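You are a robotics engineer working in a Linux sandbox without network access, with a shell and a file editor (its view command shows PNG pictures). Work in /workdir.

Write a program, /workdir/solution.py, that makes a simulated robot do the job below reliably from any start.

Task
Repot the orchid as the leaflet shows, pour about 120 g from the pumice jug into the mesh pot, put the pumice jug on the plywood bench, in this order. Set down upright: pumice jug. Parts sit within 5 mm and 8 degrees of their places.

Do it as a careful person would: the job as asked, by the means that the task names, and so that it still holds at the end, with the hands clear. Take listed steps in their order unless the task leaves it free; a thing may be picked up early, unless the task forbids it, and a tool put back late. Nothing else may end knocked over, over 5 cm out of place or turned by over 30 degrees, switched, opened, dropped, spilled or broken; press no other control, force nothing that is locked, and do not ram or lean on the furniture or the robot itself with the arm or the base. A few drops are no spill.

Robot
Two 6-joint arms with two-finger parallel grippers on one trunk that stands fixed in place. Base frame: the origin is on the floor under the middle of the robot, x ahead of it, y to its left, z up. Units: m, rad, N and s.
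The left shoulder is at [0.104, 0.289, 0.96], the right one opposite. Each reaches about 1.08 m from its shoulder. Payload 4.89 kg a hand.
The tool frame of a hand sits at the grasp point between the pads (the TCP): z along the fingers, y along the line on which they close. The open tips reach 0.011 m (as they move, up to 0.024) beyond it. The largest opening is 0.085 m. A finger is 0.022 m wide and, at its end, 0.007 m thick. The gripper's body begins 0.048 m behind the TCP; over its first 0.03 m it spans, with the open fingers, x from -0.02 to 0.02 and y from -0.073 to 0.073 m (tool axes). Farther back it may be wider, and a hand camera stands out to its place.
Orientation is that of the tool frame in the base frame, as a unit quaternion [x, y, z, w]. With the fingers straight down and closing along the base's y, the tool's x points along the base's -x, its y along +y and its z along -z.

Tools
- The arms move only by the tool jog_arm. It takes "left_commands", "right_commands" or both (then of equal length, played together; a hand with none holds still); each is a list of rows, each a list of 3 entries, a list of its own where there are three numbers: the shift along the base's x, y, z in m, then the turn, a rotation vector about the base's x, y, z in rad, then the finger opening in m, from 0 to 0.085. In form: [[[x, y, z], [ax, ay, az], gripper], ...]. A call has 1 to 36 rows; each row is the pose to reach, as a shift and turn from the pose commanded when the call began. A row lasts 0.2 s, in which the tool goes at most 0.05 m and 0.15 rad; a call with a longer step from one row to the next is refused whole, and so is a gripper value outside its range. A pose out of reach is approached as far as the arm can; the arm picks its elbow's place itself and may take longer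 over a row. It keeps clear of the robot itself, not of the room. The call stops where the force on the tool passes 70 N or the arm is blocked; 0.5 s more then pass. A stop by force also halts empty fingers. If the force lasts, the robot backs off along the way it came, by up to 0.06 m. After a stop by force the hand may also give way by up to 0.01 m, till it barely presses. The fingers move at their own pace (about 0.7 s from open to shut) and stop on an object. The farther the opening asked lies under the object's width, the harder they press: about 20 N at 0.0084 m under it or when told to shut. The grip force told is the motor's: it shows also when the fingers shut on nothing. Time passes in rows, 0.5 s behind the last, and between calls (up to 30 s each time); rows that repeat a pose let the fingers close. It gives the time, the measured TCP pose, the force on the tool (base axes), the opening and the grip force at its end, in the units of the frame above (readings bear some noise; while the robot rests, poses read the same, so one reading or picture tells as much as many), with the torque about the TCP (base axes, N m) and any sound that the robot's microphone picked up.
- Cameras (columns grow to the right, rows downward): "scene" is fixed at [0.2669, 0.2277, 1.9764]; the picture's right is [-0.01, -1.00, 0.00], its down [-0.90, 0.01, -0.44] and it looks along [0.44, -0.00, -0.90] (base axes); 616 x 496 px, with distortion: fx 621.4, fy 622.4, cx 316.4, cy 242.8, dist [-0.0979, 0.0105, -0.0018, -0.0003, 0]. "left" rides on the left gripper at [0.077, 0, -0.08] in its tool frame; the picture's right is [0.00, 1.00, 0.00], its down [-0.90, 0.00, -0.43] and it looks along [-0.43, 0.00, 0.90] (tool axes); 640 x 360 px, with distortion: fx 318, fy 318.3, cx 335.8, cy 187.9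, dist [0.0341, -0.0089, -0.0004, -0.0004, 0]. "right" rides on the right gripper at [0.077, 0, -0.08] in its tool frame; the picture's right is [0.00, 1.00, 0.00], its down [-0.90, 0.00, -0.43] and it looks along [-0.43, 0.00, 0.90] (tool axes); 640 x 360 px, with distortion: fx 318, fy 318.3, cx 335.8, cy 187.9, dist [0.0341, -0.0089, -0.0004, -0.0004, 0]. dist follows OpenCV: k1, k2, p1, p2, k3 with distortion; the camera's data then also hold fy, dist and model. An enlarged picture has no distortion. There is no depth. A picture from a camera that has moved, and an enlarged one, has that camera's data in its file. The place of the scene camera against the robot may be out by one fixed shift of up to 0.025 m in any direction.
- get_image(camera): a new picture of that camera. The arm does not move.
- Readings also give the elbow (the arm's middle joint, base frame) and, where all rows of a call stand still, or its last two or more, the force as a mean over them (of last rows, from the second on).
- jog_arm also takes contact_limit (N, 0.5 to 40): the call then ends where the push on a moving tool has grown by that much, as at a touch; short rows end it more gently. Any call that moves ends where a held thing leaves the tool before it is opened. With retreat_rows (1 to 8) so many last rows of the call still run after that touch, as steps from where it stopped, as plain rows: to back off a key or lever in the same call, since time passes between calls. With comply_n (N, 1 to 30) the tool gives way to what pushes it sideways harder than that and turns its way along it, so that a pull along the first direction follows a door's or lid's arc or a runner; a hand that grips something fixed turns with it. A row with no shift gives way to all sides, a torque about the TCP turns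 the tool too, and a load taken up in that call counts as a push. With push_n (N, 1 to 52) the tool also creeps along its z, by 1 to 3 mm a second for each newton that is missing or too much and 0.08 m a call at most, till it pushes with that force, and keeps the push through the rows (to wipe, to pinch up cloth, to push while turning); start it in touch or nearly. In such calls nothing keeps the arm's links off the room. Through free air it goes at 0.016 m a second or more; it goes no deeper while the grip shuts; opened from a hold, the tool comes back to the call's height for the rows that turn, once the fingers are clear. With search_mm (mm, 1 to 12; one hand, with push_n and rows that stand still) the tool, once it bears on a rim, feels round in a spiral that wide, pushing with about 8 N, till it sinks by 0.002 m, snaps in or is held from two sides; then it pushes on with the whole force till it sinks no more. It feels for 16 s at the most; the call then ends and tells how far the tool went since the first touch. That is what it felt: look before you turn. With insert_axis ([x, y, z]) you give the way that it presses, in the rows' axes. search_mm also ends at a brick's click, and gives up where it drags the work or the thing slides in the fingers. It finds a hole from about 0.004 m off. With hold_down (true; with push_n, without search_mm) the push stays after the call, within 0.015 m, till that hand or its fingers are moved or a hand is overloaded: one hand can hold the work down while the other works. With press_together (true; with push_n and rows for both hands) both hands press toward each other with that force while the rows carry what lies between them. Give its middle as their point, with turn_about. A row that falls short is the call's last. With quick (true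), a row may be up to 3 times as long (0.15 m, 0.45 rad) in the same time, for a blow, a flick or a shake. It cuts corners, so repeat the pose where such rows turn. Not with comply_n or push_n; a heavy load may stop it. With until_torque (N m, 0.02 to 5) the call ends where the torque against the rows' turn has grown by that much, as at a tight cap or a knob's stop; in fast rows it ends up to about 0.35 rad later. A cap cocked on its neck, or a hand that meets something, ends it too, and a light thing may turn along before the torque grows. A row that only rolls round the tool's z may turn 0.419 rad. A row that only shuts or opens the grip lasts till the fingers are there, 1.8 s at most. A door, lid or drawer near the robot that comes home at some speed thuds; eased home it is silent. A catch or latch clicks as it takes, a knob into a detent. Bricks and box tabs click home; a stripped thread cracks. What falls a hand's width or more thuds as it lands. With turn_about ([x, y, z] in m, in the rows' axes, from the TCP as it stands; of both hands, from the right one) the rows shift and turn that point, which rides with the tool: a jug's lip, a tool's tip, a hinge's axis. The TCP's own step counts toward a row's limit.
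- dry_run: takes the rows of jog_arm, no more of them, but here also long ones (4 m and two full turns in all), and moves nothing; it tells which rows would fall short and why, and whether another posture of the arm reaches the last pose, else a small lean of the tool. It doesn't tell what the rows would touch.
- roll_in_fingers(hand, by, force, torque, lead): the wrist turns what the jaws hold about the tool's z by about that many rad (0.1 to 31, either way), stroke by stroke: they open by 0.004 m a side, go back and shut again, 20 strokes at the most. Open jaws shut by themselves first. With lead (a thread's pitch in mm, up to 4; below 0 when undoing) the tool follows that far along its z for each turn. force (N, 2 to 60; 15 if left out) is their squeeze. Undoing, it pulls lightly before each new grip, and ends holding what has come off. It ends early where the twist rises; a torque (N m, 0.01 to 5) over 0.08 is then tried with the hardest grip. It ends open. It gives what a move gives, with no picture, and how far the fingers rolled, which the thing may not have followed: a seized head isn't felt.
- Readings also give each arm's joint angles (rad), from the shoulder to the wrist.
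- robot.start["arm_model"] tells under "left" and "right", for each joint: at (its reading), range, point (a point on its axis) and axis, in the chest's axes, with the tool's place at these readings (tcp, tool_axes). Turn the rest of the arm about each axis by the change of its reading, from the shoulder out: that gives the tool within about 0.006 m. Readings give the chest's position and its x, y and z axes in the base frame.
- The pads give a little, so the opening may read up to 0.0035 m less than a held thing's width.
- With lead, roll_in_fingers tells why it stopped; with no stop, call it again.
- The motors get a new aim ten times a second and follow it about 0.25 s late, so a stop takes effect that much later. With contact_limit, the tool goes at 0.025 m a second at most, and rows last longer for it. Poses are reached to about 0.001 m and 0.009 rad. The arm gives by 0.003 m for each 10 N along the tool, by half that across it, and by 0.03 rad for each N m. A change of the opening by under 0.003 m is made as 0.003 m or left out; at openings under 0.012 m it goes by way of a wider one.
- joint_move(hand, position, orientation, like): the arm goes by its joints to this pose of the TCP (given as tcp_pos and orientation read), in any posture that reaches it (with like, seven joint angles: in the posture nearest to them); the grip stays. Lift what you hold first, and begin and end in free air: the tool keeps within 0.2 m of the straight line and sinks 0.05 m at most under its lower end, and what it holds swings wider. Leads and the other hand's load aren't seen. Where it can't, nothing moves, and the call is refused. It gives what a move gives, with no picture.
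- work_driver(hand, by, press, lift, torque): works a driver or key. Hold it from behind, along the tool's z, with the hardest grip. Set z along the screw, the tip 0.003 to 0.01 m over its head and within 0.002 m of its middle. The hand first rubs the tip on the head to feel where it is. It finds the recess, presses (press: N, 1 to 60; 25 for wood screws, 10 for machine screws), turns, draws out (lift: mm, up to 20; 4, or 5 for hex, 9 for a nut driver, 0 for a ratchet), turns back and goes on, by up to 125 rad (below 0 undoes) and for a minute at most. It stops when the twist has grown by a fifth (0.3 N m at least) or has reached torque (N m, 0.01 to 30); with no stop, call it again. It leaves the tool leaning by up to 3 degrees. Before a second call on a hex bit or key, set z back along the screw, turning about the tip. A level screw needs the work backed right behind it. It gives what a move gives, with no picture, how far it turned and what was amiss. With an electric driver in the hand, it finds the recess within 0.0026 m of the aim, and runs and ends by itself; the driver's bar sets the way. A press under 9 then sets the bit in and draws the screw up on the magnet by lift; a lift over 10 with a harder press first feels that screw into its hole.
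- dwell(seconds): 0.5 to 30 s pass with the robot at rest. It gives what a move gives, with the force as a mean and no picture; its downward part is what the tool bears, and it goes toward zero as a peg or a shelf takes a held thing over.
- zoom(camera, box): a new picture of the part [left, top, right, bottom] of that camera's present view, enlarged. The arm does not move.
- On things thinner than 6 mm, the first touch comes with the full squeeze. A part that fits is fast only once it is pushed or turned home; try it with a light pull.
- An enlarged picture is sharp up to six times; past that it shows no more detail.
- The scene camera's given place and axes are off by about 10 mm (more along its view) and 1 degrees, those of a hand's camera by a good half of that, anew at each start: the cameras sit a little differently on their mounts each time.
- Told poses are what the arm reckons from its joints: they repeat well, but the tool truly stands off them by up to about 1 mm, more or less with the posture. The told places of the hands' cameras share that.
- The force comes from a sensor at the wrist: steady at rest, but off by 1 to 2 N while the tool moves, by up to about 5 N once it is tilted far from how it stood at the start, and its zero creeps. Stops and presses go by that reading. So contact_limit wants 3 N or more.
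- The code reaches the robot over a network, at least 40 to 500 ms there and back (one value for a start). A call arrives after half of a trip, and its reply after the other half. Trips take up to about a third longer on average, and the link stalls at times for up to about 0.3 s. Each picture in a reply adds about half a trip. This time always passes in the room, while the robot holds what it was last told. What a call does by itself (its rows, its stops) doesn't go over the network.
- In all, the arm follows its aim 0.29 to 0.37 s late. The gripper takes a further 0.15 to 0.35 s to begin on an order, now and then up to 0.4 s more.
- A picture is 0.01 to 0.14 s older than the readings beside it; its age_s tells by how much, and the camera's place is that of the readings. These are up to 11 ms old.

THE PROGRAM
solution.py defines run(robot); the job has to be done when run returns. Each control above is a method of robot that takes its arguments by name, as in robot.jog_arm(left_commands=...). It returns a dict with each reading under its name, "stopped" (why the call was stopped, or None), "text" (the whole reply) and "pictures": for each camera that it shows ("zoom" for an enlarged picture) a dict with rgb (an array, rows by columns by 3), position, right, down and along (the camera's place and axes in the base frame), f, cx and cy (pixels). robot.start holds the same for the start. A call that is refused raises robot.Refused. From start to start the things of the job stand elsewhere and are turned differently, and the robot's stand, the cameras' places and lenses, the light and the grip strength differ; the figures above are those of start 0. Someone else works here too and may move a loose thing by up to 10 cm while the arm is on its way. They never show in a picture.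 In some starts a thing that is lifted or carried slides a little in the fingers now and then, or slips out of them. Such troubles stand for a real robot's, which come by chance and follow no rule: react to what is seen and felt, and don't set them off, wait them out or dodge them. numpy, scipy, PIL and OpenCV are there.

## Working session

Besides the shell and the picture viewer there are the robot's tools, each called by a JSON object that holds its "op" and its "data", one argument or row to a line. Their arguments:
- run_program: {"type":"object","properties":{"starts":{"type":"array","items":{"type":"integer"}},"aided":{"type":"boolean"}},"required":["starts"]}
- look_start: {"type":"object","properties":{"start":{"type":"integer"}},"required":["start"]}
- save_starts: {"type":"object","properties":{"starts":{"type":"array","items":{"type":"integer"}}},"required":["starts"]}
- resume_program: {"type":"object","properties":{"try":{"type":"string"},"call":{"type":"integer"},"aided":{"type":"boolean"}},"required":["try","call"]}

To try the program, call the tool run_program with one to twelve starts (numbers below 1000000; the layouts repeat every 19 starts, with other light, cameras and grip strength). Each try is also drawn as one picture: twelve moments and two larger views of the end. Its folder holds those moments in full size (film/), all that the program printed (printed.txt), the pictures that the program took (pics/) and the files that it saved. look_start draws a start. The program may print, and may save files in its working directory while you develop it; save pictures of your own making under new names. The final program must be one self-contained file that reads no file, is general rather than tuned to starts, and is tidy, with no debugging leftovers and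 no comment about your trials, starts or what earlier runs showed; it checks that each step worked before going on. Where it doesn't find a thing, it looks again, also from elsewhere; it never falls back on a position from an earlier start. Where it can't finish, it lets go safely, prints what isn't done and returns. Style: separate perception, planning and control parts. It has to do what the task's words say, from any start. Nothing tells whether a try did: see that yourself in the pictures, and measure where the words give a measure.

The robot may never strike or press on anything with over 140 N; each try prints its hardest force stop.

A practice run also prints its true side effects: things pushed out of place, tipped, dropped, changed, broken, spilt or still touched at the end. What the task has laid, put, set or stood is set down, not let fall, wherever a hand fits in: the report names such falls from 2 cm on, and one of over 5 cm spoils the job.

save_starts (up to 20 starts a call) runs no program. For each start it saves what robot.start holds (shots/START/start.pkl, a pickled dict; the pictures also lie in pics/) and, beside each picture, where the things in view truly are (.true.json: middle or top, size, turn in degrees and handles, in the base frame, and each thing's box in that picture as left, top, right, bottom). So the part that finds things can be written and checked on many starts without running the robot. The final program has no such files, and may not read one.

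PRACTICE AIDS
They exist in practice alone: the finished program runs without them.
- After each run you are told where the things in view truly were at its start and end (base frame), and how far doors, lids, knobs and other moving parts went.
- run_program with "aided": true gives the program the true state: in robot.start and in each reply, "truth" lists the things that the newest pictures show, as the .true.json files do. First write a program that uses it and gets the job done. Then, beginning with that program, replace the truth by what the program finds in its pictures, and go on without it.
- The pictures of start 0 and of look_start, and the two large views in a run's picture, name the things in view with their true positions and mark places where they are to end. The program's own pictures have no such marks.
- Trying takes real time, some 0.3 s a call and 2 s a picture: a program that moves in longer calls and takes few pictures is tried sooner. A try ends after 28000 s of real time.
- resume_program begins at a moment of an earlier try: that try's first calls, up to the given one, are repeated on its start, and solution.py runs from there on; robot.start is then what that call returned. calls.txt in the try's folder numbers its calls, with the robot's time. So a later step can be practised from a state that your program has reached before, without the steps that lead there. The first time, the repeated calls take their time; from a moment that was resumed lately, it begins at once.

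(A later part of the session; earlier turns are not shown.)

```bash
cd /workdir; cat src/f_job.py
```

```text
# ======================================================================================
# The job
# ======================================================================================

# The right hand keeps out of the way, with its camera looking across the bench.
WATCHING = at([0.6, -0.42, 1.2], 90) @ turn(Y, -40) @ DOWN
# Once it comes near, to measure that camera by the cover pot, and the left hand makes room.
NEAR_THE_COVER = at([-0.1, -0.2, 0.34], 65) @ turn(Y, -20) @ DOWN
STANDING_ASIDE = at([0.7, 0.44, 1.2], -30) @ DOWN
# The jug is held up here, well over the bench, for that camera to look down into it.
SHOWING = at([0.7, -0.12, 1.04], 155)
OVER_THE_JUG = at(spot(SHOWING) + 0.39 * Z, 60) @ DOWN
# Until the bench has been seen, everything under this level and beyond this side counts as solid.
UNSEEN = np.array([0.3, 0.53, 1.02])
# The middle of the space in front of the arm that is searched, at the usual height of a bench.
SEARCHED = np.array([0.75, 0.2, 0.74])
OVERVIEW = [at((x, y, z), yaw) @ turn(Y, pitch) @ DOWN for x, y, z, yaw, pitch in (
    (0.5, 0.2, 1.2, 0, 0), (0.7, 0.2, 1.15, 60, -20), (0.7, -0.05, 1.2, 90, 20),
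    (0.75, 0.35, 1.2, -60, 0), (0.8, 0.45, 1.2, -90, 20), (0.8, 0.15, 1.15, -90, -20))]
# From out here the camera looks down along the leaflet, and sees the room in front of it.
FAR_OUT = [at((0.93, 0.22, 1.11), 150) @ turn(Y, 25) @ DOWN, at((1.03, 0.22, 1.09), 150) @ turn(Y, 45) @ DOWN]
# Views for measuring the camera's mount: what to look at, heading, slant and spin.
CALIBRATION = ((RISER, 70, 35, 0), (RISER, 0, 10, 0), (RISER, -70, 35, 0), (RISER, -20, 30, -110),
               (COVER, 0, 45, 0), (COVER, 0, 20, 70))
# Views for measuring a thing: distance, and the heading and slant of each.
SIDES = {COVER: (0.28, (0, 20)), RISER: (0.26, (0, 12)), MESH: (0.24, (0, 20)), CONE: (0.24, (0, 15)),
         ORCHID: (0.34, (45, 35), (-30, 35)), CANE: (0.28, (45, 40), (-30, 40)),
         GAUGE: (0.2, (30, 40), (-35, 40)), TAG: (0.2, (30, 40), (-35, 40)), JUG: (0.28, (0, 20))}
# Places tried in turn where a thing does not go in, along and across the camera's view.
NUDGES = 0.0018 * np.array([(0, 0), (1, 0), (-1, 0), (0, 1), (0, -1), (2, 0), (-2, 0),
                            (1, 1), (1, -1), (-1, -1), (-1, 1), (3, 0), (-3, 0)])


class Bench:
    """Keeps track of where things are, and takes the hand's camera round to find out."""

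    def __init__(self, arm):
        self.arm, self.places = arm, {}
        self.edges, self.clutter = UNSEEN, np.zeros((1, 3))
        self.homes, self.lost = {}, {}      # where things were first taken, and where they left the hand

    def space(self, *without, give=0.0):
        clouds = [apply(pose, part.surface) for part, pose in self.places.items() if part not in without]
        return Space(self.arm.kinematics, self.edges, clouds + [self.clutter], give)

    def seat(self, part):
        host, place = SEATS[part]
        return self.places[host] @ place

    def in_pot(self, part):
        return part != COVER and norm((spot(self.places[part]) - spot(self.places[COVER]))[:2]) < COVER_RIM

    def fallen(self, part):
        return part in FALLEN and tilt_of(self.places[part]) > 20

    def seated(self, part):
        """Whether a part sits in its place; round parts may face any way, and the tag is turned by its slot."""
        error = inv(self.seat(part)) @ self.places[part]
        turned_right = part.period <= 15 or part == TAG or abs(wrap(yaw_of(error), part.period)) < 5
        return turned_right and norm(spot(error)) < 0.0045 and tilt_of(error) < 6

    def reach(self, poses):
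        """Takes the empty hand to the first of the poses to which there is a way, and opens it."""
        space = self.space()
        for pose in poses:
            way = space.route(self.arm.aim, pose, max(self.arm.opening, 0.01))
            if way is not None:
                self.arm.travel([*way[::2], pose])
                if self.arm.opening < 0.085:
                    self.arm.grip(0.085)
                return
        raise Failed("the hand has no way to go")

    def overview(self, poses=OVERVIEW):
        views = []
        for pose in poses:
            self.reach([pose])
            views.append(self.arm.picture())
        return views

    def views(self, points, distance, sides, ignored):
        """Pictures of the points from sides given by heading, slant and spin; some things may be in the way."""
        views = []
        for side in sides:
            self.reach(viewpoints(self.space(), self.space(*ignored), self.arm.lens, (points.min(0) + points.max(0)) / 2,
                                  distance, *side, used=[spot(view.pose) for view in views]))
            views.append(self.arm.picture(points))
        return views

    def close_ups(self, part, distance, sides):
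        return self.views(apply(self.places[part], part.surface), distance, sides,
                          (part, COVER, MESH, HOLDER, OLD_POT, RISER, CONE))

    def note(self, part, pose):
        """Keeps a measured pose. The cover pot is round, and the tag's two faces look alike."""
        if part == COVER:
            pose = at(spot(pose))
        if part == TAG and pose[:3, 0] @ self.places.get(TAG, DOWN)[:3, 0] < 0:
            pose = pose @ turn(Z, 180)
        self.places[part] = pose
        if part == ORCHID and part not in self.homes:
            self.places[OLD_POT] = at([*spot(pose)[:2], self.level()])

    def level(self):
        return self.places[COVER][2, 3] if COVER in self.places else SEARCHED[2]

    def spots(self, part, middle, radius, ruled_out=()):
        """Places to search on the bench, without those that other things take up."""
        places = around(np.r_[middle[:2], self.level()], radius)
        others = [spot(pose) for other, pose in self.places.items() if other not in (part, HOLDER, OLD_POT)]
        for other in [*others, *ruled_out]:
            places = places[norm((places - other)[:, :2], axis=1) > 0.035]
        return places

    def search(self, part, views, ruled_out=()):
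        """Notes the likeliest place at which a thing stands upright; the short rods stand near the cane's hole."""
        near_cane = part in (GAUGE, TAG)
        middle, radius = (spot(self.homes.get(CANE, self.places[CANE])), 0.13) if near_cane else (SEARCHED, 0.45)
        places = self.spots(part, middle, radius, ruled_out) + part.foot * Z
        self.note(part, find(LOOKS[part], part.period, views, places)[0])

    def survey(self):
        """Finds the bench and everything on it, and measures how the camera sits on the hand."""
        camera, views = self.arm.camera, self.overview()
        balance(camera, views)
        for parts in ((COVER,), (RISER, MESH)):
            for part in parts:
                self.search(part, views)
            self.places = calibrate(camera, list(product(self.places, views)), self.places)
        for part in (ORCHID, JUG, CONE, CANE, TAG):
            self.search(part, views)
        cane, tag = spot(self.places[CANE]), spot(self.places[TAG])
        self.places[GAUGE] = at((cane + tag) / 2)
        self.places[HOLDER] = at((cane + tag) / 2 - GAUGE.foot * Z, bearing(cane - tag) + 90)
        further = self.overview(FAR_OUT)
        self.edges, self.clutter = survey_bench(views, self.level(), self.places)
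        sightings = [(part, *self.close_ups(part, 0.26, [side])) for part, *side in CALIBRATION]
        cover = calibrate(camera, sightings + list(product((COVER, RISER), views)), self.places)[COVER]
        shift = at(spot(cover) - spot(self.places[COVER]))
        self.places = {part: shift @ pose for part, pose in self.places.items()}
        self.edges, self.clutter = survey_bench(views + further, self.level(), self.places)

    def measure(self, part, aside=0):
        """Measures a thing from close by; False if it is not about where it was thought to be."""
        if self.fallen(part):
            return self.measure_fallen(part, aside)
        distance, *sides = SIDES[part]
        views = self.close_ups(part, distance, [(heading + aside, slant) for heading, slant in sides])
        guess, edges = self.places[part], bare(LOOKS[part])
        looks, radius = (edges, 0.012) if self.in_pot(part) else (LOOKS[part], 0.024)
        pose, support = find(looks, part.period, views, around(spot(guess), radius))
        if support < looks.enough + 0.1:
            pose, support = max([(pose, support)] + [fit(edges, views, start, plays(0.005, 0.008, 5, 5))
                                                     for start in (pose, guess)], key=lambda pair: pair[1])
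        if support < looks.enough:
            return False
        self.note(part, pose)
        if self.in_pot(part) and part not in (RISER, MESH):
            pose, support = fit(bare(LOOKS[MESH]), views, self.places[MESH], plays(0.002, 0.001, yaw=2))
            if support > 0.5:
                self.note(MESH, pose)
        return True

    def measure_fallen(self, part, aside):
        guess = self.places[part]
        middle, heading = apply(guess, part.height / 2 * Z), bearing(-guess[:3, 2]) + aside
        points = apply(guess, part.surface)
        views = self.views(np.vstack([points - 0.02, points + 0.02]), SIDES[part][0] + 0.02,
                           [(heading, 40), (heading + 70, 30), (heading - 70, 30)], [part])
        pose, support = find_fallen(part, views, around(np.r_[middle[:2], self.level()], 0.03))
        if support < FALLEN[part][1].enough:
            return False
        gap = apply(pose, part.surface)[:, 2].min() - self.level()
        pose = at(-gap * Z) @ pose if part in RODS and gap < 0.003 else pose
        self.places[part] = pose @ turn(Z, bearing(pose[2]) if part.period <= 15 else 0)
        return True

    def look(self, part):
        """Measures a thing, from elsewhere if need be; if it is gone, searches for it upright and fallen."""
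        if self.measure(part) or self.measure(part, aside=-40):
            return
        belief, ruled_out = self.places[part], []
        last = np.r_[self.lost.pop(part, spot(belief))[:2], self.level()]
        for radius, heading in ((0.22, 0), (0.4, 35)):
            views = self.overview()
            self.search(part, views, ruled_out)
            if self.measure(part):
                return
            ruled_out.append(spot(self.places[part]))
            if part in FALLEN:
                self.places[part] = belief
                views += self.views(circle(0.4, 0, 8) + last, 0.42,
                                    [(heading + swing, 20) for swing in (0, 70, -70)], self.places)
                self.places[part] = find_fallen(part, views, self.spots(part, last, radius))[0]
                if self.measure(part):
                    return
            self.places[part] = belief
        raise Failed(f"the {part.name} is not to be found")

    def still_there(self, part):
        guess, looks = self.places[part], FALLEN[part][1] if self.fallen(part) else LOOKS[part]
        pose, support = fit(bare(looks), [self.arm.picture(apply(guess, part.surface))], guess,
                            plays(0.0015, 0.0005, yaw=1.5))
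        return support > min(0.45, looks.enough - 0.1) and norm(spot(pose) - spot(guess)) < 0.004


class Hand:
    """Takes things and puts them in their places."""

    def __init__(self, arm, bench):
        self.arm, self.bench = arm, bench
        self.plan = None            # the transfer under way while the hand holds a thing

    def choose(self, part, goals, give):
        """The cheapest transfer that the hand can get to and carry out, with the way to it."""
        space, whole = self.bench.space(part, give=give), self.bench.space()
        for plan in islice(plan_transfers(space, part, self.bench.places[part], goals), 20):
            if space.route(plan.lift[-1], plan.entry[0], part.held[1], load_points(part, plan.held),
                           spot(plan.held)) is not None:
                way = whole.route(self.arm.aim, plan.approach[0], part.opening)
                if way is not None:
                    return plan, way
        return None

    def get_ready(self, part, offers):
        """Takes the open hand up to a thing, for the first set of goals on offer that it can go to."""
        unmoved = False
        for _ in range(3):
            choice = next(filter(None, (self.choose(part, goals, give)
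                                        for give in (0, 0.004) for goals in offers())), None)
            if choice is None:
                raise Failed(f"there is no way to move the {part.name}")
            plan, way = choice
            self.arm.opening = part.opening
            self.arm.travel([*way[::2], way[-1]])
            if unmoved or self.bench.still_there(part):
                return plan
            before = spot(self.bench.places[part])
            self.bench.look(part)
            unmoved = norm(spot(self.bench.places[part]) - before) < 0.004
        raise Failed(f"the {part.name} does not stay where it is")

    def take(self, part, offers):
        plan = self.get_ready(part, offers)
        self.bench.homes.setdefault(part, self.bench.places[part])
        arrived = self.arm.feel(plan.approach)
        if part.flat and norm(spot(self.arm.pose()) - spot(plan.approach[-1])) < 0.003:
            if arrived:
                self.arm.feel([at(-0.004 * Z) @ plan.approach[-1]], 0.001)
            rise = (self.arm.pose()[2, 3] - plan.approach[-1][2, 3]) * Z
            plan = plan.regripped(inv(at(rise) @ plan.lift[0]) @ self.bench.places[part])
        elif not arrived:
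            self.arm.follow(plan.approach[:1], 0.01)
            raise Failed(f"the fingers met something on their way to the {part.name}")
        self.plan = plan
        self.arm.grip(part.squeeze)
        if not (self.arm.holds(part) and self.arm.follow(plan.lift, 0.01) and self.arm.holds(part)):
            raise Failed(f"the {part.name} is not in the hand")

    def carry(self, tool):
        """Takes the hand with the held thing to a pose."""
        arm, part, held = self.arm, self.plan.part, self.plan.held
        way = self.bench.space(part).route(arm.aim, tool, arm.width() + 0.002,
                                           load_points(part, held), spot(held))
        if way is None:
            raise Failed(f"there is no way to carry the {part.name}")
        arm.travel([*way[::2], way[-1]])
        if not arm.holds(part):
            raise Failed(f"the {part.name} is no longer in the hand")

    def check_grip(self):
        """Looks at the held thing, and allows for it if it has slid."""
        arm, part, held = self.arm, self.plan.part, self.plan.held
        if np.isfinite(part.slack):
            seen, support = held_pose(part, arm.picture(apply(arm.pose() @ held, part.surface)), arm.pose(), held)
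            if support > 0.5 and norm(spot(seen) - spot(held)) > part.slack:
                self.plan = self.plan.regripped(seen)

    def lower(self):
        """Lowers the held thing until it rests in its place, feeling for the opening if it is blocked."""
        arm, entry = self.arm, self.plan.entry
        seat, path = entry[-1], entry[:-1]
        across = toward(bearing(seat[:3, 1]))
        for nudge in NUDGES * (2 if np.isfinite(self.plan.part.slack) else 1):
            shift = at(nudge @ [np.cross(across, Z), across])
            free = arm.feel(shift @ [*path, at(0.005 * Z) @ seat]) and arm.feel([shift @ at(-0.008 * Z) @ seat], 0.001)
            height = arm.pose()[2, 3] - seat[2, 3]
            if not arm.holds(self.plan.part):
                break
            if not free and height < self.plan.part.early:
                return
            clear = entry[0] if free else at(0.006 * Z) @ inv(shift) @ arm.pose()
            arm.follow([shift @ clear], 0.01)
            path = [clear, *(pose for pose in entry[:-1] if pose[2, 3] < clear[2, 3] - 0.003)]
        arm.follow(entry[:1], 0.01)
        raise Failed(f"the {self.plan.part.name} does not go into its place")

    def put(self):
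        self.carry(self.plan.entry[0])
        self.check_grip()
        self.lower()
        plan, self.plan = self.plan, None
        shift = at(spot(self.arm.pose()) - spot(plan.entry[-1]))
        self.bench.places[plan.part] = plan.goal
        self.arm.grip(plan.part.release)
        self.arm.follow(shift @ plan.retreat, 0.01)

    def free(self):
        """After a mishap: puts back what is still held, or sets it down on the spot, and lets go."""
        if self.plan is None:
            return
        arm, plan = self.arm, self.plan
        if arm.holds(plan.part):
            try:
                self.plan = plan.undone()
                return self.put()
            except Failed:
                pose = arm.aim @ plan.held
                upright = at(spot(pose), yaw_of(pose)) @ inv(plan.held)
                arm.feel([upright, at(-0.3 * Z) @ upright])
        self.plan, self.bench.lost[plan.part] = None, spot(arm.pose() @ plan.held)
        arm.grip(plan.part.opening)
        arm.feel([at(spot(plan.approach[0]) - spot(plan.approach[-1])) @ arm.aim])

    def stand_up(self, part):
        """Stands a thing that has fallen over on the bench again, or a rod in its holder."""
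        bench = self.bench
        space, pose, seat = bench.space(part), bench.places[part], bench.seat(part)
        choices = product((part, *PICKED_UP.get(part, ())), [pose, end_for_end(part, pose)][:1 + (part == CANE)])
        handled, bench.places[part] = min(choices, key=lambda pair: taking_cost(space, *pair))
        if part in RODS:
            home = bench.homes.get(part, seat)
            goals = [(at(apply(home, 0.015 * Z) - 0.015 * Z, yaw_of(home)), 0)]
        else:
            goals = bench_goals(space, part, seat, range(0, 360, 45))
        self.take(handled, lambda: [goals, [(seat, 0)]])
        self.put()

    def install(self, part):
        """Moves a part until it is seen to sit in its place."""
        bench = self.bench
        for _ in range(4):
            bench.look(part)
            if bench.seated(part):
                return
            if bench.fallen(part):
                self.stand_up(part)
                continue
            near = norm(spot(bench.seat(part)) - spot(bench.places[part])) < 0.012
            handled = replace(part, lift=0.004, entry=0.004) if near else (
                replace(part, lift=part.entry) if bench.in_pot(part) else part)

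            def offers():
                yield [(bench.seat(part), 0)]
                yield from detours(bench.space(part), part, bench.places[part], bench.seat(part))

            self.take(handled, offers)
            self.put()
        raise Failed(f"the {part.name} does not sit in its place")


class Pouring:
    """Pours in rounds, and reads in between how far the level in the jug has sunk."""

    def __init__(self, hand, watcher):
        self.hand, self.watcher, self.arm, self.bench = hand, watcher, hand.arm, hand.bench
        self.taken, self.firm = None, False     # the transfer as the jug was taken, and whether that grip holds
        self.levels, self.stirred = [], True    # the levels read, and whether the last one is out of date

    @property
    def held(self):
        return self.hand.plan.held

    def poured(self):
        return GRAMS_A_METRE * (self.levels[0] - self.levels[-1]) if self.levels else 0.0

    def align_watcher(self):
        """Measures how the other hand's camera sits, from a near and a far view of the cover pot."""
        cover, sightings = self.bench.places[COVER], []
        self.bench.reach([STANDING_ASIDE])
        for pose in (cover @ NEAR_THE_COVER, WATCHING):
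            self.watcher.follow([pose])
            sightings.append((COVER, self.watcher.picture(apply(cover, COVER.surface))))
        calibrate(self.watcher.camera, sightings, {COVER: cover}, doubt=0.0005)

    def take_jug(self):
        """Takes the jug by its handle; if that is out of reach, the jug is first moved by its rim."""
        bench, hand = self.bench, self.hand
        bench.look(JUG)
        jug = pouring_jug(bench.space(JUG), bench.places[MESH])
        if taking_cost(bench.space(JUG), jug, bench.places[JUG]) > min(grasp.cost for grasp in jug.grasps) + 1:
            hand.take(JUG, lambda: [jug_stations(bench.space(JUG), jug, bench.places[COVER])])
            hand.put()
            bench.look(JUG)
        hand.take(jug, lambda: [[(bench.places[JUG], 0)]])
        self.taken, self.firm = hand.plan, True

    def watch_jug(self):
        """Looks at the held jug from the side, allows for any slide, and judges the grip."""
        tool = self.arm.pose()
        seen, support = hanging_pose(self.watcher.picture(apply(tool @ self.held, JUG.surface)), tool, self.held)
        slide = norm(apply(seen, HANDLE_CORNER) - apply(self.taken.held, HANDLE_CORNER))
        if support < 0.25 or slide > 0.025 or not self.arm.holds(self.taken.part):
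            raise Failed("the jug is not seen in the hand")
        self.hand.plan, self.firm = levelled(self.bench.space(JUG), self.taken, seen), slide < 0.01

    def move_jug(self, poses, angle=4.8):
        self.arm.travel(np.array(poses) @ inv(self.held), angle)

    def read_level(self):
        """Looks into the jug with the other hand's camera; pumice that has been tipped is first shaken level."""
        self.hand.carry(SHOWING @ inv(self.held))
        if self.levels:
            self.move_jug([swayed(SHOWING, angle) for angle in (30, 60, 60, 30, 0, -33, -33, 0)], 8)
        self.watch_jug()
        views, jugs = [], []
        try:
            self.watcher.travel([OVER_THE_JUG @ inv(self.watcher.lens)])
            for angle in (-8, 8, 0):
                self.move_jug([swayed(SHOWING, angle)])
                jugs.append(self.arm.pose() @ self.held)
                views.append(self.watcher.picture(apply(SHOWING, circle(0.06, JUG_HEIGHT, 12))))
        finally:
            self.watcher.travel([WATCHING])
        self.levels.append(pumice_level(views, jugs))
        self.stirred = False

    def tip(self, tilts):
        """Rocks the jug over the pot once at each tilt, so that the grains trickle; it stops if the grip gives."""
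        pot, space = self.bench.places[MESH], self.bench.space(JUG)
        roll = pouring_roll(space, pot, inv(self.taken.held))[1]
        way = [tipped(pot, tilt, roll) for tilt in (45, 55, 65, 78)]
        self.hand.carry(way[0] @ inv(self.held))
        try:
            self.move_jug(way[:3])
            for tilt in tilts:
                self.watch_jug()
                rocking = [tipped(pot, tilt, roll + rock) for rock in ROCKING]
                self.firm &= np.isfinite(space.strain(np.array(rocking) @ inv(self.held)))
                if not self.firm:
                    break
                if not self.stirred:
                    self.stirred = True
                    self.move_jug([way[3], rocking[0]])
                self.move_jug(rocking, 8.3)
        finally:
            self.move_jug(way[3 if self.stirred else 2::-1])

    def pour(self):
        for _ in range(20):
            if self.hand.plan is None:
                self.take_jug()
            if self.stirred:
                self.read_level()
            missing = GRAMS_TO_POUR - self.poured()
            if missing < 5:
                return
            if self.firm:
                self.tip(pouring_tilts(self.levels[-1], missing))
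            if not self.firm:
                self.hand.put()
        raise Failed(f"only about {self.poured():.0f} g came out of the jug")

    def put_jug_down(self):
        if self.hand.plan is not None:
            self.hand.put()
        self.bench.look(JUG)


class Job:
    def __init__(self, robot):
        self.arm, self.watcher = Arm(robot, "left"), Arm(robot, "right")
        self.bench = Bench(self.arm)
        self.hand = Hand(self.arm, self.bench)
        self.pouring = Pouring(self.hand, self.watcher)

    def run(self):
        """Does the steps in order, each again after a mishap, and gives those that are not done."""
        steps = [("finding the things", self.bench.survey), ("getting a second view", self.pouring.align_watcher)]
        steps += [(f"placing the {part.name}", partial(self.hand.install, part)) for part in SEATS]
        steps += [("pouring the pumice", self.pouring.pour), ("setting the jug down", self.pouring.put_jug_down)]
        self.watcher.follow([WATCHING])
        self.arm.follow(OVERVIEW[:1])
        mishaps = 0
        while steps and mishaps < 4:
            name, step = steps[0]
            try:
                step()
                steps, mishaps = steps[1:], 0
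            except Failed as failure:
                print(f"While {name}: {failure}.")
                mishaps += 1
                self.hand.free()
        with suppress(Failed):
            self.bench.reach(OVERVIEW)
        return [name for name, _ in steps]


def run(robot):
    job = Job(robot)
    undone = job.run()
    print("Not done: " + ", ".join(undone) if undone else f"Done; about {job.pouring.poured():.0f} g were poured.")
```

```bash
cd /workdir; cat dev/trace.py; echo ------; cat dev/x_drop.py; echo -----; cat dev/x_fall.py; echo -----; cat dev/t1.py; echo ----; cat dev/off.py; ls runs/055_start1 runs/055_start5
```

```text
import pickle as _pk, time as _tm, traceback as _tb
np.set_printoptions(precision=1,suppress=True,linewidth=200)
_S={'n':0,'job':None}
def log(*a):
    j=_S['job']
    with open('log.txt','a') as f: print(f"{j.arm.reading['time']:5.0f}" if j else '',*a,file=f)
def _pack(views):
    return [dict(png=cv2.imencode('.png',np.uint8(np.round(np.exp(v.light)-8)))[1],told=v.told,focal=v.focal,centre=v.centre,lens=v.lens,fingers=v.fingers) for v in views]
def _save(kind,name,views,**more):
    _S['n']+=1; j=_S['job']
    _pk.dump(dict(kind=kind,name=name,views=_pack(views),places={p.name:P for p,P in j.bench.places.items()},tool=j.arm.pose(),width=j.arm.width(),mount=j.arm.camera.mount,wood=j.arm.camera.wood,edges=j.bench.edges,**more),open(f"d{_S['n']:03d}_{kind}_{name.replace(' ','')}.pkl",'wb'))
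def _fmt(P): return f"[{P[0,3]*1000:.1f} {P[1,3]*1000:.1f} {P[2,3]*1000:.1f}] yaw {yaw_of(P):.1f} tilt {tilt_of(P):.1f}"
def _hook(owner,name,after):
    old=owner[name] if isinstance(owner,dict) else getattr(owner,name)
    def new(*a,**k):
        r=old(*a,**k); after(r,*a,**k); return r
    owner.__setitem__(name,new) if isinstance(owner,dict) else setattr(owner,name,new)
_G=globals(); _V=[]; _F=[]
_hook(Job,'__init__',lambda r,j,rb:_S.update(job=j))
_hook(Arm,'picture',lambda r,*a:_V.append(r))
_hook(_G,'fit',lambda r,*a:_F.append(r))
_hook(_G,'find',lambda r,*a:(_F.clear(),_F.append(r)))
def _ff(r,p,views,places):
    _F.clear(); _F.append(r)
    if len(places)>500: log('search fallen',p.name,_fmt(r[0]),f'su {r[1]:.2f}'); _V.clear(); _save('scan',p.name,views,true=dict(_T),spots=places)
_hook(_G,'find_fallen',_ff)
def _flush(kind,name,**m): _save(kind,name,_V,**m); _V.clear()
_hook(Bench,'overview',lambda r,b,*a:_flush('further' if a else 'survey','all'))
_hook(Bench,'search',lambda r,b,p,*a:log('search',p.name,_fmt(b.places[p]),f'su {_F[0][1]:.2f}'))
def _sv(r,b):
    _flush('calib','all',clutter=b.clutter); m=b.arm.camera.mount; log('mount',spot(m)*1000,np.degrees(rotvec(np.eye(4),m))*10,'edges',b.edges*1000,'cover',_fmt(b.places[COVER]))
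_hook(Bench,'survey',_sv)
def _ms(r,b,p,**k):
    e=inv(b.seat(p))@b.places[p] if p in SEATS and b.in_pot(p) else None
    log('look' if r else 'MISSED',p.name,_fmt(b.places[p]),'su',*[f'{s:.2f}' for _,s in _F[:4]],*(('SEAT',spot(e)*1000,round(wrap(yaw_of(e),p.period),1),b.seated(p)) if e is not None else ())); _flush('look',p.name,true=dict(_T))
_hook(Bench,'measure',_ms)
def _st(r,b,p):
    if not r or _F[-1][1]<0.55: log('near' if r else 'NOT THERE',p.name,_fmt(_F[-1][0]),f'{_F[-1][1]:.2f}')
    _flush('near',p.name)
_hook(Bench,'still_there',_st)
def _hp(r,p,v,tool,held):
    log('  held',p.name,tool[:3,:3]@(spot(r[0])-spot(held))*1000,f'ang {np.degrees(norm(rotvec(r[0],held))):.1f} su {r[1]:.2f}'); _flush('carried',p.name,held=held)
_hook(_G,'held_pose',_hp)
_hook(Hand,'take',lambda r,h,p,o:log('  took',p.name,'w',h.arm.width(),'F',h.arm.reading['left_finger_force'],'tool',_fmt(h.arm.pose())))
_feel=Arm.feel; _N=[]
_hook(Arm,'feel',lambda r,a,*x:_N.append(r))
_lw=Hand.lower
def _lower(h):
    _N.clear()
    try: _lw(h)
    finally: log('  lowered',h.plan.part.name,'feels',len(_N),(spot(h.arm.pose())-spot(h.plan.entry[-1]))*1000,f'tilt {tilt_of(h.arm.pose()@h.plan.held):.0f}')
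Hand.lower=_lower
def _al(r,p):
    m=p.watcher.camera.mount; log('align',spot(m)*1000,np.degrees(rotvec(np.eye(4),m))*10,*[f'{s:.2f}' for _,s in _F[-6:]]); _flush('align','cover')
_hook(Pouring,'align_watcher',_al)
_L=[None]
def _wj(r,p):
    sl=(apply(p.held,HANDLE_CORNER)-apply(p.taken.held,HANDLE_CORNER))*1000; sw=np.degrees(rotvec(p.taken.held,p.held))[1]; P=p.arm.pose()@p.held; t=_T.get('pumice jug')
    now=np.r_[sl,sw]
    if _L[0] is None or abs(now-_L[0]).max()>3.5 or _F[-1][1]<0.4 or not p.firm:
        log('   jug slid',sl[::2],'swing',round(sw,1),f'su {_F[-1][1]:.2f} tilt {tilt_of(P):.1f}','' if p.firm else 'LOOSE',*(('err',(apply(P,np.array([0.019,0,0.0625]))-t['centre'])*1000,round(tilt_of(P)-t['tilt'],1)) if t else ()))
    _L[0]=now; _flush('side','jug',held=p.held,true=t)
_hook(Pouring,'watch_jug',_wj)
_hook(Pouring,'tip',lambda r,p,t:log('TIP',len(t),np.array(t)[[0,-1]]))
_hook(Pouring,'read_level',lambda r,p:log('POURED',round(p.poured(),1),'level',round(_S['level']*1000,1)))
_pl=pumice_level
def pumice_level(views,jugs):
    _save('level','jug',views,jugs=jugs); _V.clear(); r=_pl(views,jugs); _S['level']=r; return r
_fh=Hand.free
def _free(j):
    import sys; log('MISHAP',sys.exc_info()[1],'| w',j.arm.width(),_fmt(j.arm.pose()),j.arm.reading['stopped']); _fh(j)
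Hand.free=_free

_T={}
_NAMES={RISER:'pot riser',MESH:'mesh pot',CONE:'air cone',ORCHID:'potbound orchid',CANE:'green cane',GAUGE:'water level gauge',TAG:'yellow name tag',JUG:'pumice jug',COVER:'glazed cover pot'}
def _true(part):
    t=_T.get(_NAMES[part])
    if t is None: return None
    c=np.array(t['centre']); c[2]=t['foot_top_z'][0]; y=t['yaw']
    if part==JUG: c=c-0.019*toward(y)
    if part==ORCHID: c=c+0.0043*toward(y)-0.004*Z
    if part in (MESH,COVER): y+=90
    if part==TAG: y-=90
    return at(c,y)
class _Spy:
    def __init__(s,r): s._r=r
    def __getattr__(s,n):
        f=getattr(s._r,n)
        if n not in ('zoom','get_image'): return f
        def g(**k):
            r=f(**k); _T.update({t['name']:t for t in r.get('truth') or []}); return r
        return g
def _tl(r,b,p,**k):
    P=_true(p)
    if P is not None and (b.fallen(p) or _T[_NAMES[p]]['tilt']>12):
        t=_T[_NAMES[p]]; log('    TRUE',p.name,'mid err',(apply(b.places[p],(p.surface.min(0)+p.surface.max(0))/2)-t['centre'])*1000,'tilt',t['tilt'],'at',(t['centre']-spot(b.places[COVER]))*1000)
    elif P is not None:
        M=b.places[p]; m=apply(M,0.1*Z)-0.1*Z if p==CANE else spot(M)
        log('    TRUE',p.name,'meas-true',(m-spot(P))*1000,round(wrap(yaw_of(M)-yaw_of(P),p.period),1),'tilt',_T[_NAMES[p]]['tilt'])
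_hook(Bench,'measure',_tl)
_run=run
def run(robot):
    _T.update({t['name']:t for t in robot.start.get('truth') or []})
    _run(_Spy(robot))
------

DROPS={}
_carry=Hand.carry
def _dropping(h,tool):
    part=h.plan.part
    if part not in DROPS: return _carry(h,tool)
    u=DROPS.pop(part); arm=h.arm; held=h.plan.held
    way=h.bench.space(part).route(arm.aim,tool,arm.width()+0.002,load_points(part,held),spot(held))
    rows=resample([arm.aim,*way[::2],way[-1]],0.04,4.8); k=max(0,min(len(rows)-1,int(u*len(rows)))-2)
    if k>6: arm.play(rows[:k-6]); rows=rows[k-6:]; k=6
    rows=rows[:k+3]; op=[arm.opening]*k+[part.held[1]+0.012]*3
    arm.reading=arm.robot.jog_arm(left_commands=[[(spot(P)-spot(arm.aim)).tolist(),rotvec(arm.aim,P).tolist(),o] for P,o in zip(rows,op)])
    arm.aim=arm.pose(); arm.opening=op[-1]; arm.grip(op[-1]); arm.grip(part.squeeze)
    log('DROPPED',part.name,round(u,2),_fmt(arm.pose()@held)); raise Failed('dropped on purpose')
Hand.carry=_dropping
def _rng(robot): return np.random.default_rng(int(robot.start['pictures']['scene']['rgb'][::7,::7].sum()))
-----

WHICH=(CONE,ORCHID,CANE,GAUGE,TAG)
def run(robot):
    _T.update({t['name']:t for t in robot.start.get('truth') or []}); rng=_rng(robot)
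    robot=_Spy(robot); job=Job(robot); b=job.bench; h=job.hand; arm=job.arm
    job.watcher.follow([WATCHING]); arm.follow(OVERVIEW[:1]); b.survey(); res=[]
    for part in SEATS:
        if part in WHICH: DROPS[part]=rng.uniform(0.3,0.62)
        for k in range(3):
            try: h.install(part); res.append(part.name+f' ok{k}'); break
            except Failed as f: h.free()
        else:
            res.append(part.name+' FAILED')
            if part==MESH: break
    print(res)
-----
from off import *
START=pickle.load(open('/workdir/shots/0/start.pkl','rb'))
d=load(sorted(glob.glob('/workdir/runs/053_start176/*look_gauge*'))[-1]); c=load('053_start176/d003_calib*')
class Rb: start=START
j=Job(Rb); b=j.bench; b.places=d['places']; b.edges=d['edges']; b.clutter=c['clutter']; j.arm.aim=d['tool']
for p,P in b.places.items(): print(p.name,fmt(P))
sp=b.space(GAUGE)
tk=plan_end(sp,GAUGE,b.places[GAUGE],GAUGE.lift,GAUGE.opening)[0]; print('take',np.isfinite(tk).sum(0))
pl=plan_end(sp,GAUGE,b.seat(GAUGE),GAUGE.entry,GAUGE.release)[0]; print('place',np.isfinite(pl).sum(0),pl.min(0))
for k,plan in enumerate(islice(plan_transfers(sp,GAUGE,b.places[GAUGE],[(b.seat(GAUGE),0)]),20)):
    r=sp.route(plan.lift[-1], plan.entry[0], GAUGE.held[1], load_points(GAUGE, plan.held),spot(plan.held)); w=b.space().route(j.arm.aim,plan.approach[0],GAUGE.opening)
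    print(k,fmt(plan.lift[0]),fmt(plan.entry[-1]),r is not None,w is not None, b.space().clearance(np.array([j.arm.aim,plan.approach[0]]),0.03)*1000)
def best(sp,pose,part):
    turns = np.array([turn(Z, angle) for angle in range(0, 360, part.period)])
    out=[]
    for g in part.grasps:
        T=pose@turns@g.tool
        h=hand_spheres(part.release)
        cl=sp.clearance(T,part.release); sr=sp.strain(T[:,None])
        up=sp.clearance(at(part.entry*Z)@T,part.held[1])
        print(np.where(np.isfinite(sr),np.round(np.minimum(cl,up)*1000),-99).astype(int))
best(sp,b.seat(GAUGE),GAUGE)
for p in b.places:
    if p!=GAUGE:
        s2=b.space(GAUGE,p); pl=plan_end(s2,GAUGE,b.seat(GAUGE),GAUGE.entry,GAUGE.release)[0]; print(p.name,np.isfinite(pl).sum(0))
----
import sys,glob,pickle,os,time
os.environ['OMP_NUM_THREADS']='1'
src=''.join(open(f).read() for f in sorted(glob.glob('/workdir/src/[a-f]_*.py')))
import types
mod=types.ModuleType('sol'); sys.modules['sol']=mod; exec(compile(src,'sol','exec'),mod.__dict__); mod.log=lambda *a:None
globals().update({k:v for k,v in mod.__dict__.items() if not k.startswith('__')})
np.set_printoptions(precision=1,suppress=True,linewidth=200)
PARTS={p.name:p for p in (COVER,OLD_POT,HOLDER,RISER,MESH,CONE,ORCHID,CANE,GAUGE,TAG,JUG)}
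def load(f):
    d=pickle.load(open(glob.glob(f if f.startswith('/') else '/workdir/runs/'+f)[0],'rb')); cam=Camera()
    if d['kind']!='level': cam.mount=d['mount']; cam.wood=d['wood']
    vs=[]
    for v in d['views']:
        rgb=cv2.imdecode(v['png'],1); T=v['told']
        V=View(dict(rgb=rgb,position=T[:3,3],right=T[:3,0],down=T[:3,1],along=T[:3,2],f=v['focal'][0],fy=v['focal'][1],cx=v['centre'][0],cy=v['centre'][1],dist=v['lens']),cam,v['fingers']); V.rgb=rgb; vs.append(V)
    d['views']=vs; d['places']={PARTS[n]:P for n,P in d['places'].items()}; d['part']=PARTS.get(d['name']); return d
def draw(view,items,k=1):
    im=cv2.resize(view.rgb[...,::-1],None,fx=k,fy=k,interpolation=cv2.INTER_CUBIC).copy()
    for looks,P,col in items:
        for x,y in view.project(outline(looks,P[None],view)[0][:,0]): cv2.circle(im,(int((x+.5)*k),int((y+.5)*k)),1,col,-1)
    return im
def fmt(P): return f"[{P[0,3]*1000:.1f} {P[1,3]*1000:.1f} {P[2,3]*1000:.1f}] yaw {yaw_of(P):.1f} tilt {tilt_of(P):.1f}"
runs/055_start1:
calls.txt
d001_survey_all.pkl
d002_further_all.pkl
d003_calib_all.pkl
d004_look_riser.pkl
d005_near_riser.pkl
d006_carried_riser.pkl
d007_look_riser.pkl
d008_look_meshpot.pkl
d009_near_meshpot.pkl
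d010_carried_meshpot.pkl
d011_look_meshpot.pkl
d012_look_aircone.pkl
d013_near_aircone.pkl
d014_look_aircone.pkl
d015_near_aircone.pkl
d016_carried_aircone.pkl
d017_look_aircone.pkl
d018_look_orchid.pkl
d019_near_orchid.pkl
d020_look_orchid.pkl
d021_look_orchid.pkl
d022_survey_all.pkl
d023_look_orchid.pkl
d024_scan_orchid.pkl
d025_look_orchid.pkl
d026_look_orchid.pkl
d027_look_cane.pkl
d028_near_cane.pkl
d029_look_cane.pkl
d030_look_cane.pkl
d031_near_cane.pkl
d032_look_cane.pkl
d033_look_cane.pkl
d034_survey_all.pkl
d035_look_cane.pkl
d036_scan_cane.pkl
d037_look_cane.pkl
d038_near_cane.pkl
d039_look_cane.pkl
d040_near_cane.pkl
d041_look_cane.pkl
d042_look_gauge.pkl
d043_near_gauge.pkl
d044_look_gauge.pkl
d045_near_gauge.pkl
d046_look_gauge.pkl
d047_look_nametag.pkl
d048_near_nametag.pkl
d049_look_nametag.pkl
d050_look_nametag.pkl
d051_near_nametag.pkl
d052_look_nametag.pkl
d053_near_nametag.pkl
d054_look_nametag.pkl
d055_near_nametag.pkl
d056_look_nametag.pkl
film
film.png
log.txt
pics
printed.txt
solution.py

runs/055_start5:
calls.txt
d001_survey_all.pkl
d002_further_all.pkl
d003_calib_all.pkl
d004_look_riser.pkl
d005_near_riser.pkl
d006_carried_riser.pkl
d007_look_riser.pkl
d008_look_meshpot.pkl
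d009_near_meshpot.pkl
d010_carried_meshpot.pkl
d011_look_meshpot.pkl
d012_look_aircone.pkl
d013_near_aircone.pkl
d014_look_aircone.pkl
d015_look_aircone.pkl
d016_survey_all.pkl
d017_look_aircone.pkl
d018_scan_aircone.pkl
d019_look_aircone.pkl
d020_look_aircone.pkl
d021_look_orchid.pkl
d022_near_orchid.pkl
d023_look_orchid.pkl
d024_look_orchid.pkl
d025_survey_all.pkl
d026_look_orchid.pkl
d027_scan_orchid.pkl
d028_look_orchid.pkl
d029_look_orchid.pkl
d030_look_cane.pkl
d031_look_cane.pkl
d032_look_cane.pkl
d033_look_gauge.pkl
d034_near_gauge.pkl
d035_look_gauge.pkl
d036_near_gauge.pkl
d037_look_gauge.pkl
d038_look_nametag.pkl
d039_near_nametag.pkl
d040_look_nametag.pkl
d041_look_nametag.pkl
d042_survey_all.pkl
d043_look_nametag.pkl
d044_scan_nametag.pkl
d045_look_nametag.pkl
d046_look_nametag.pkl
film
film.png
log.txt
pics
printed.txt
solution.py
```

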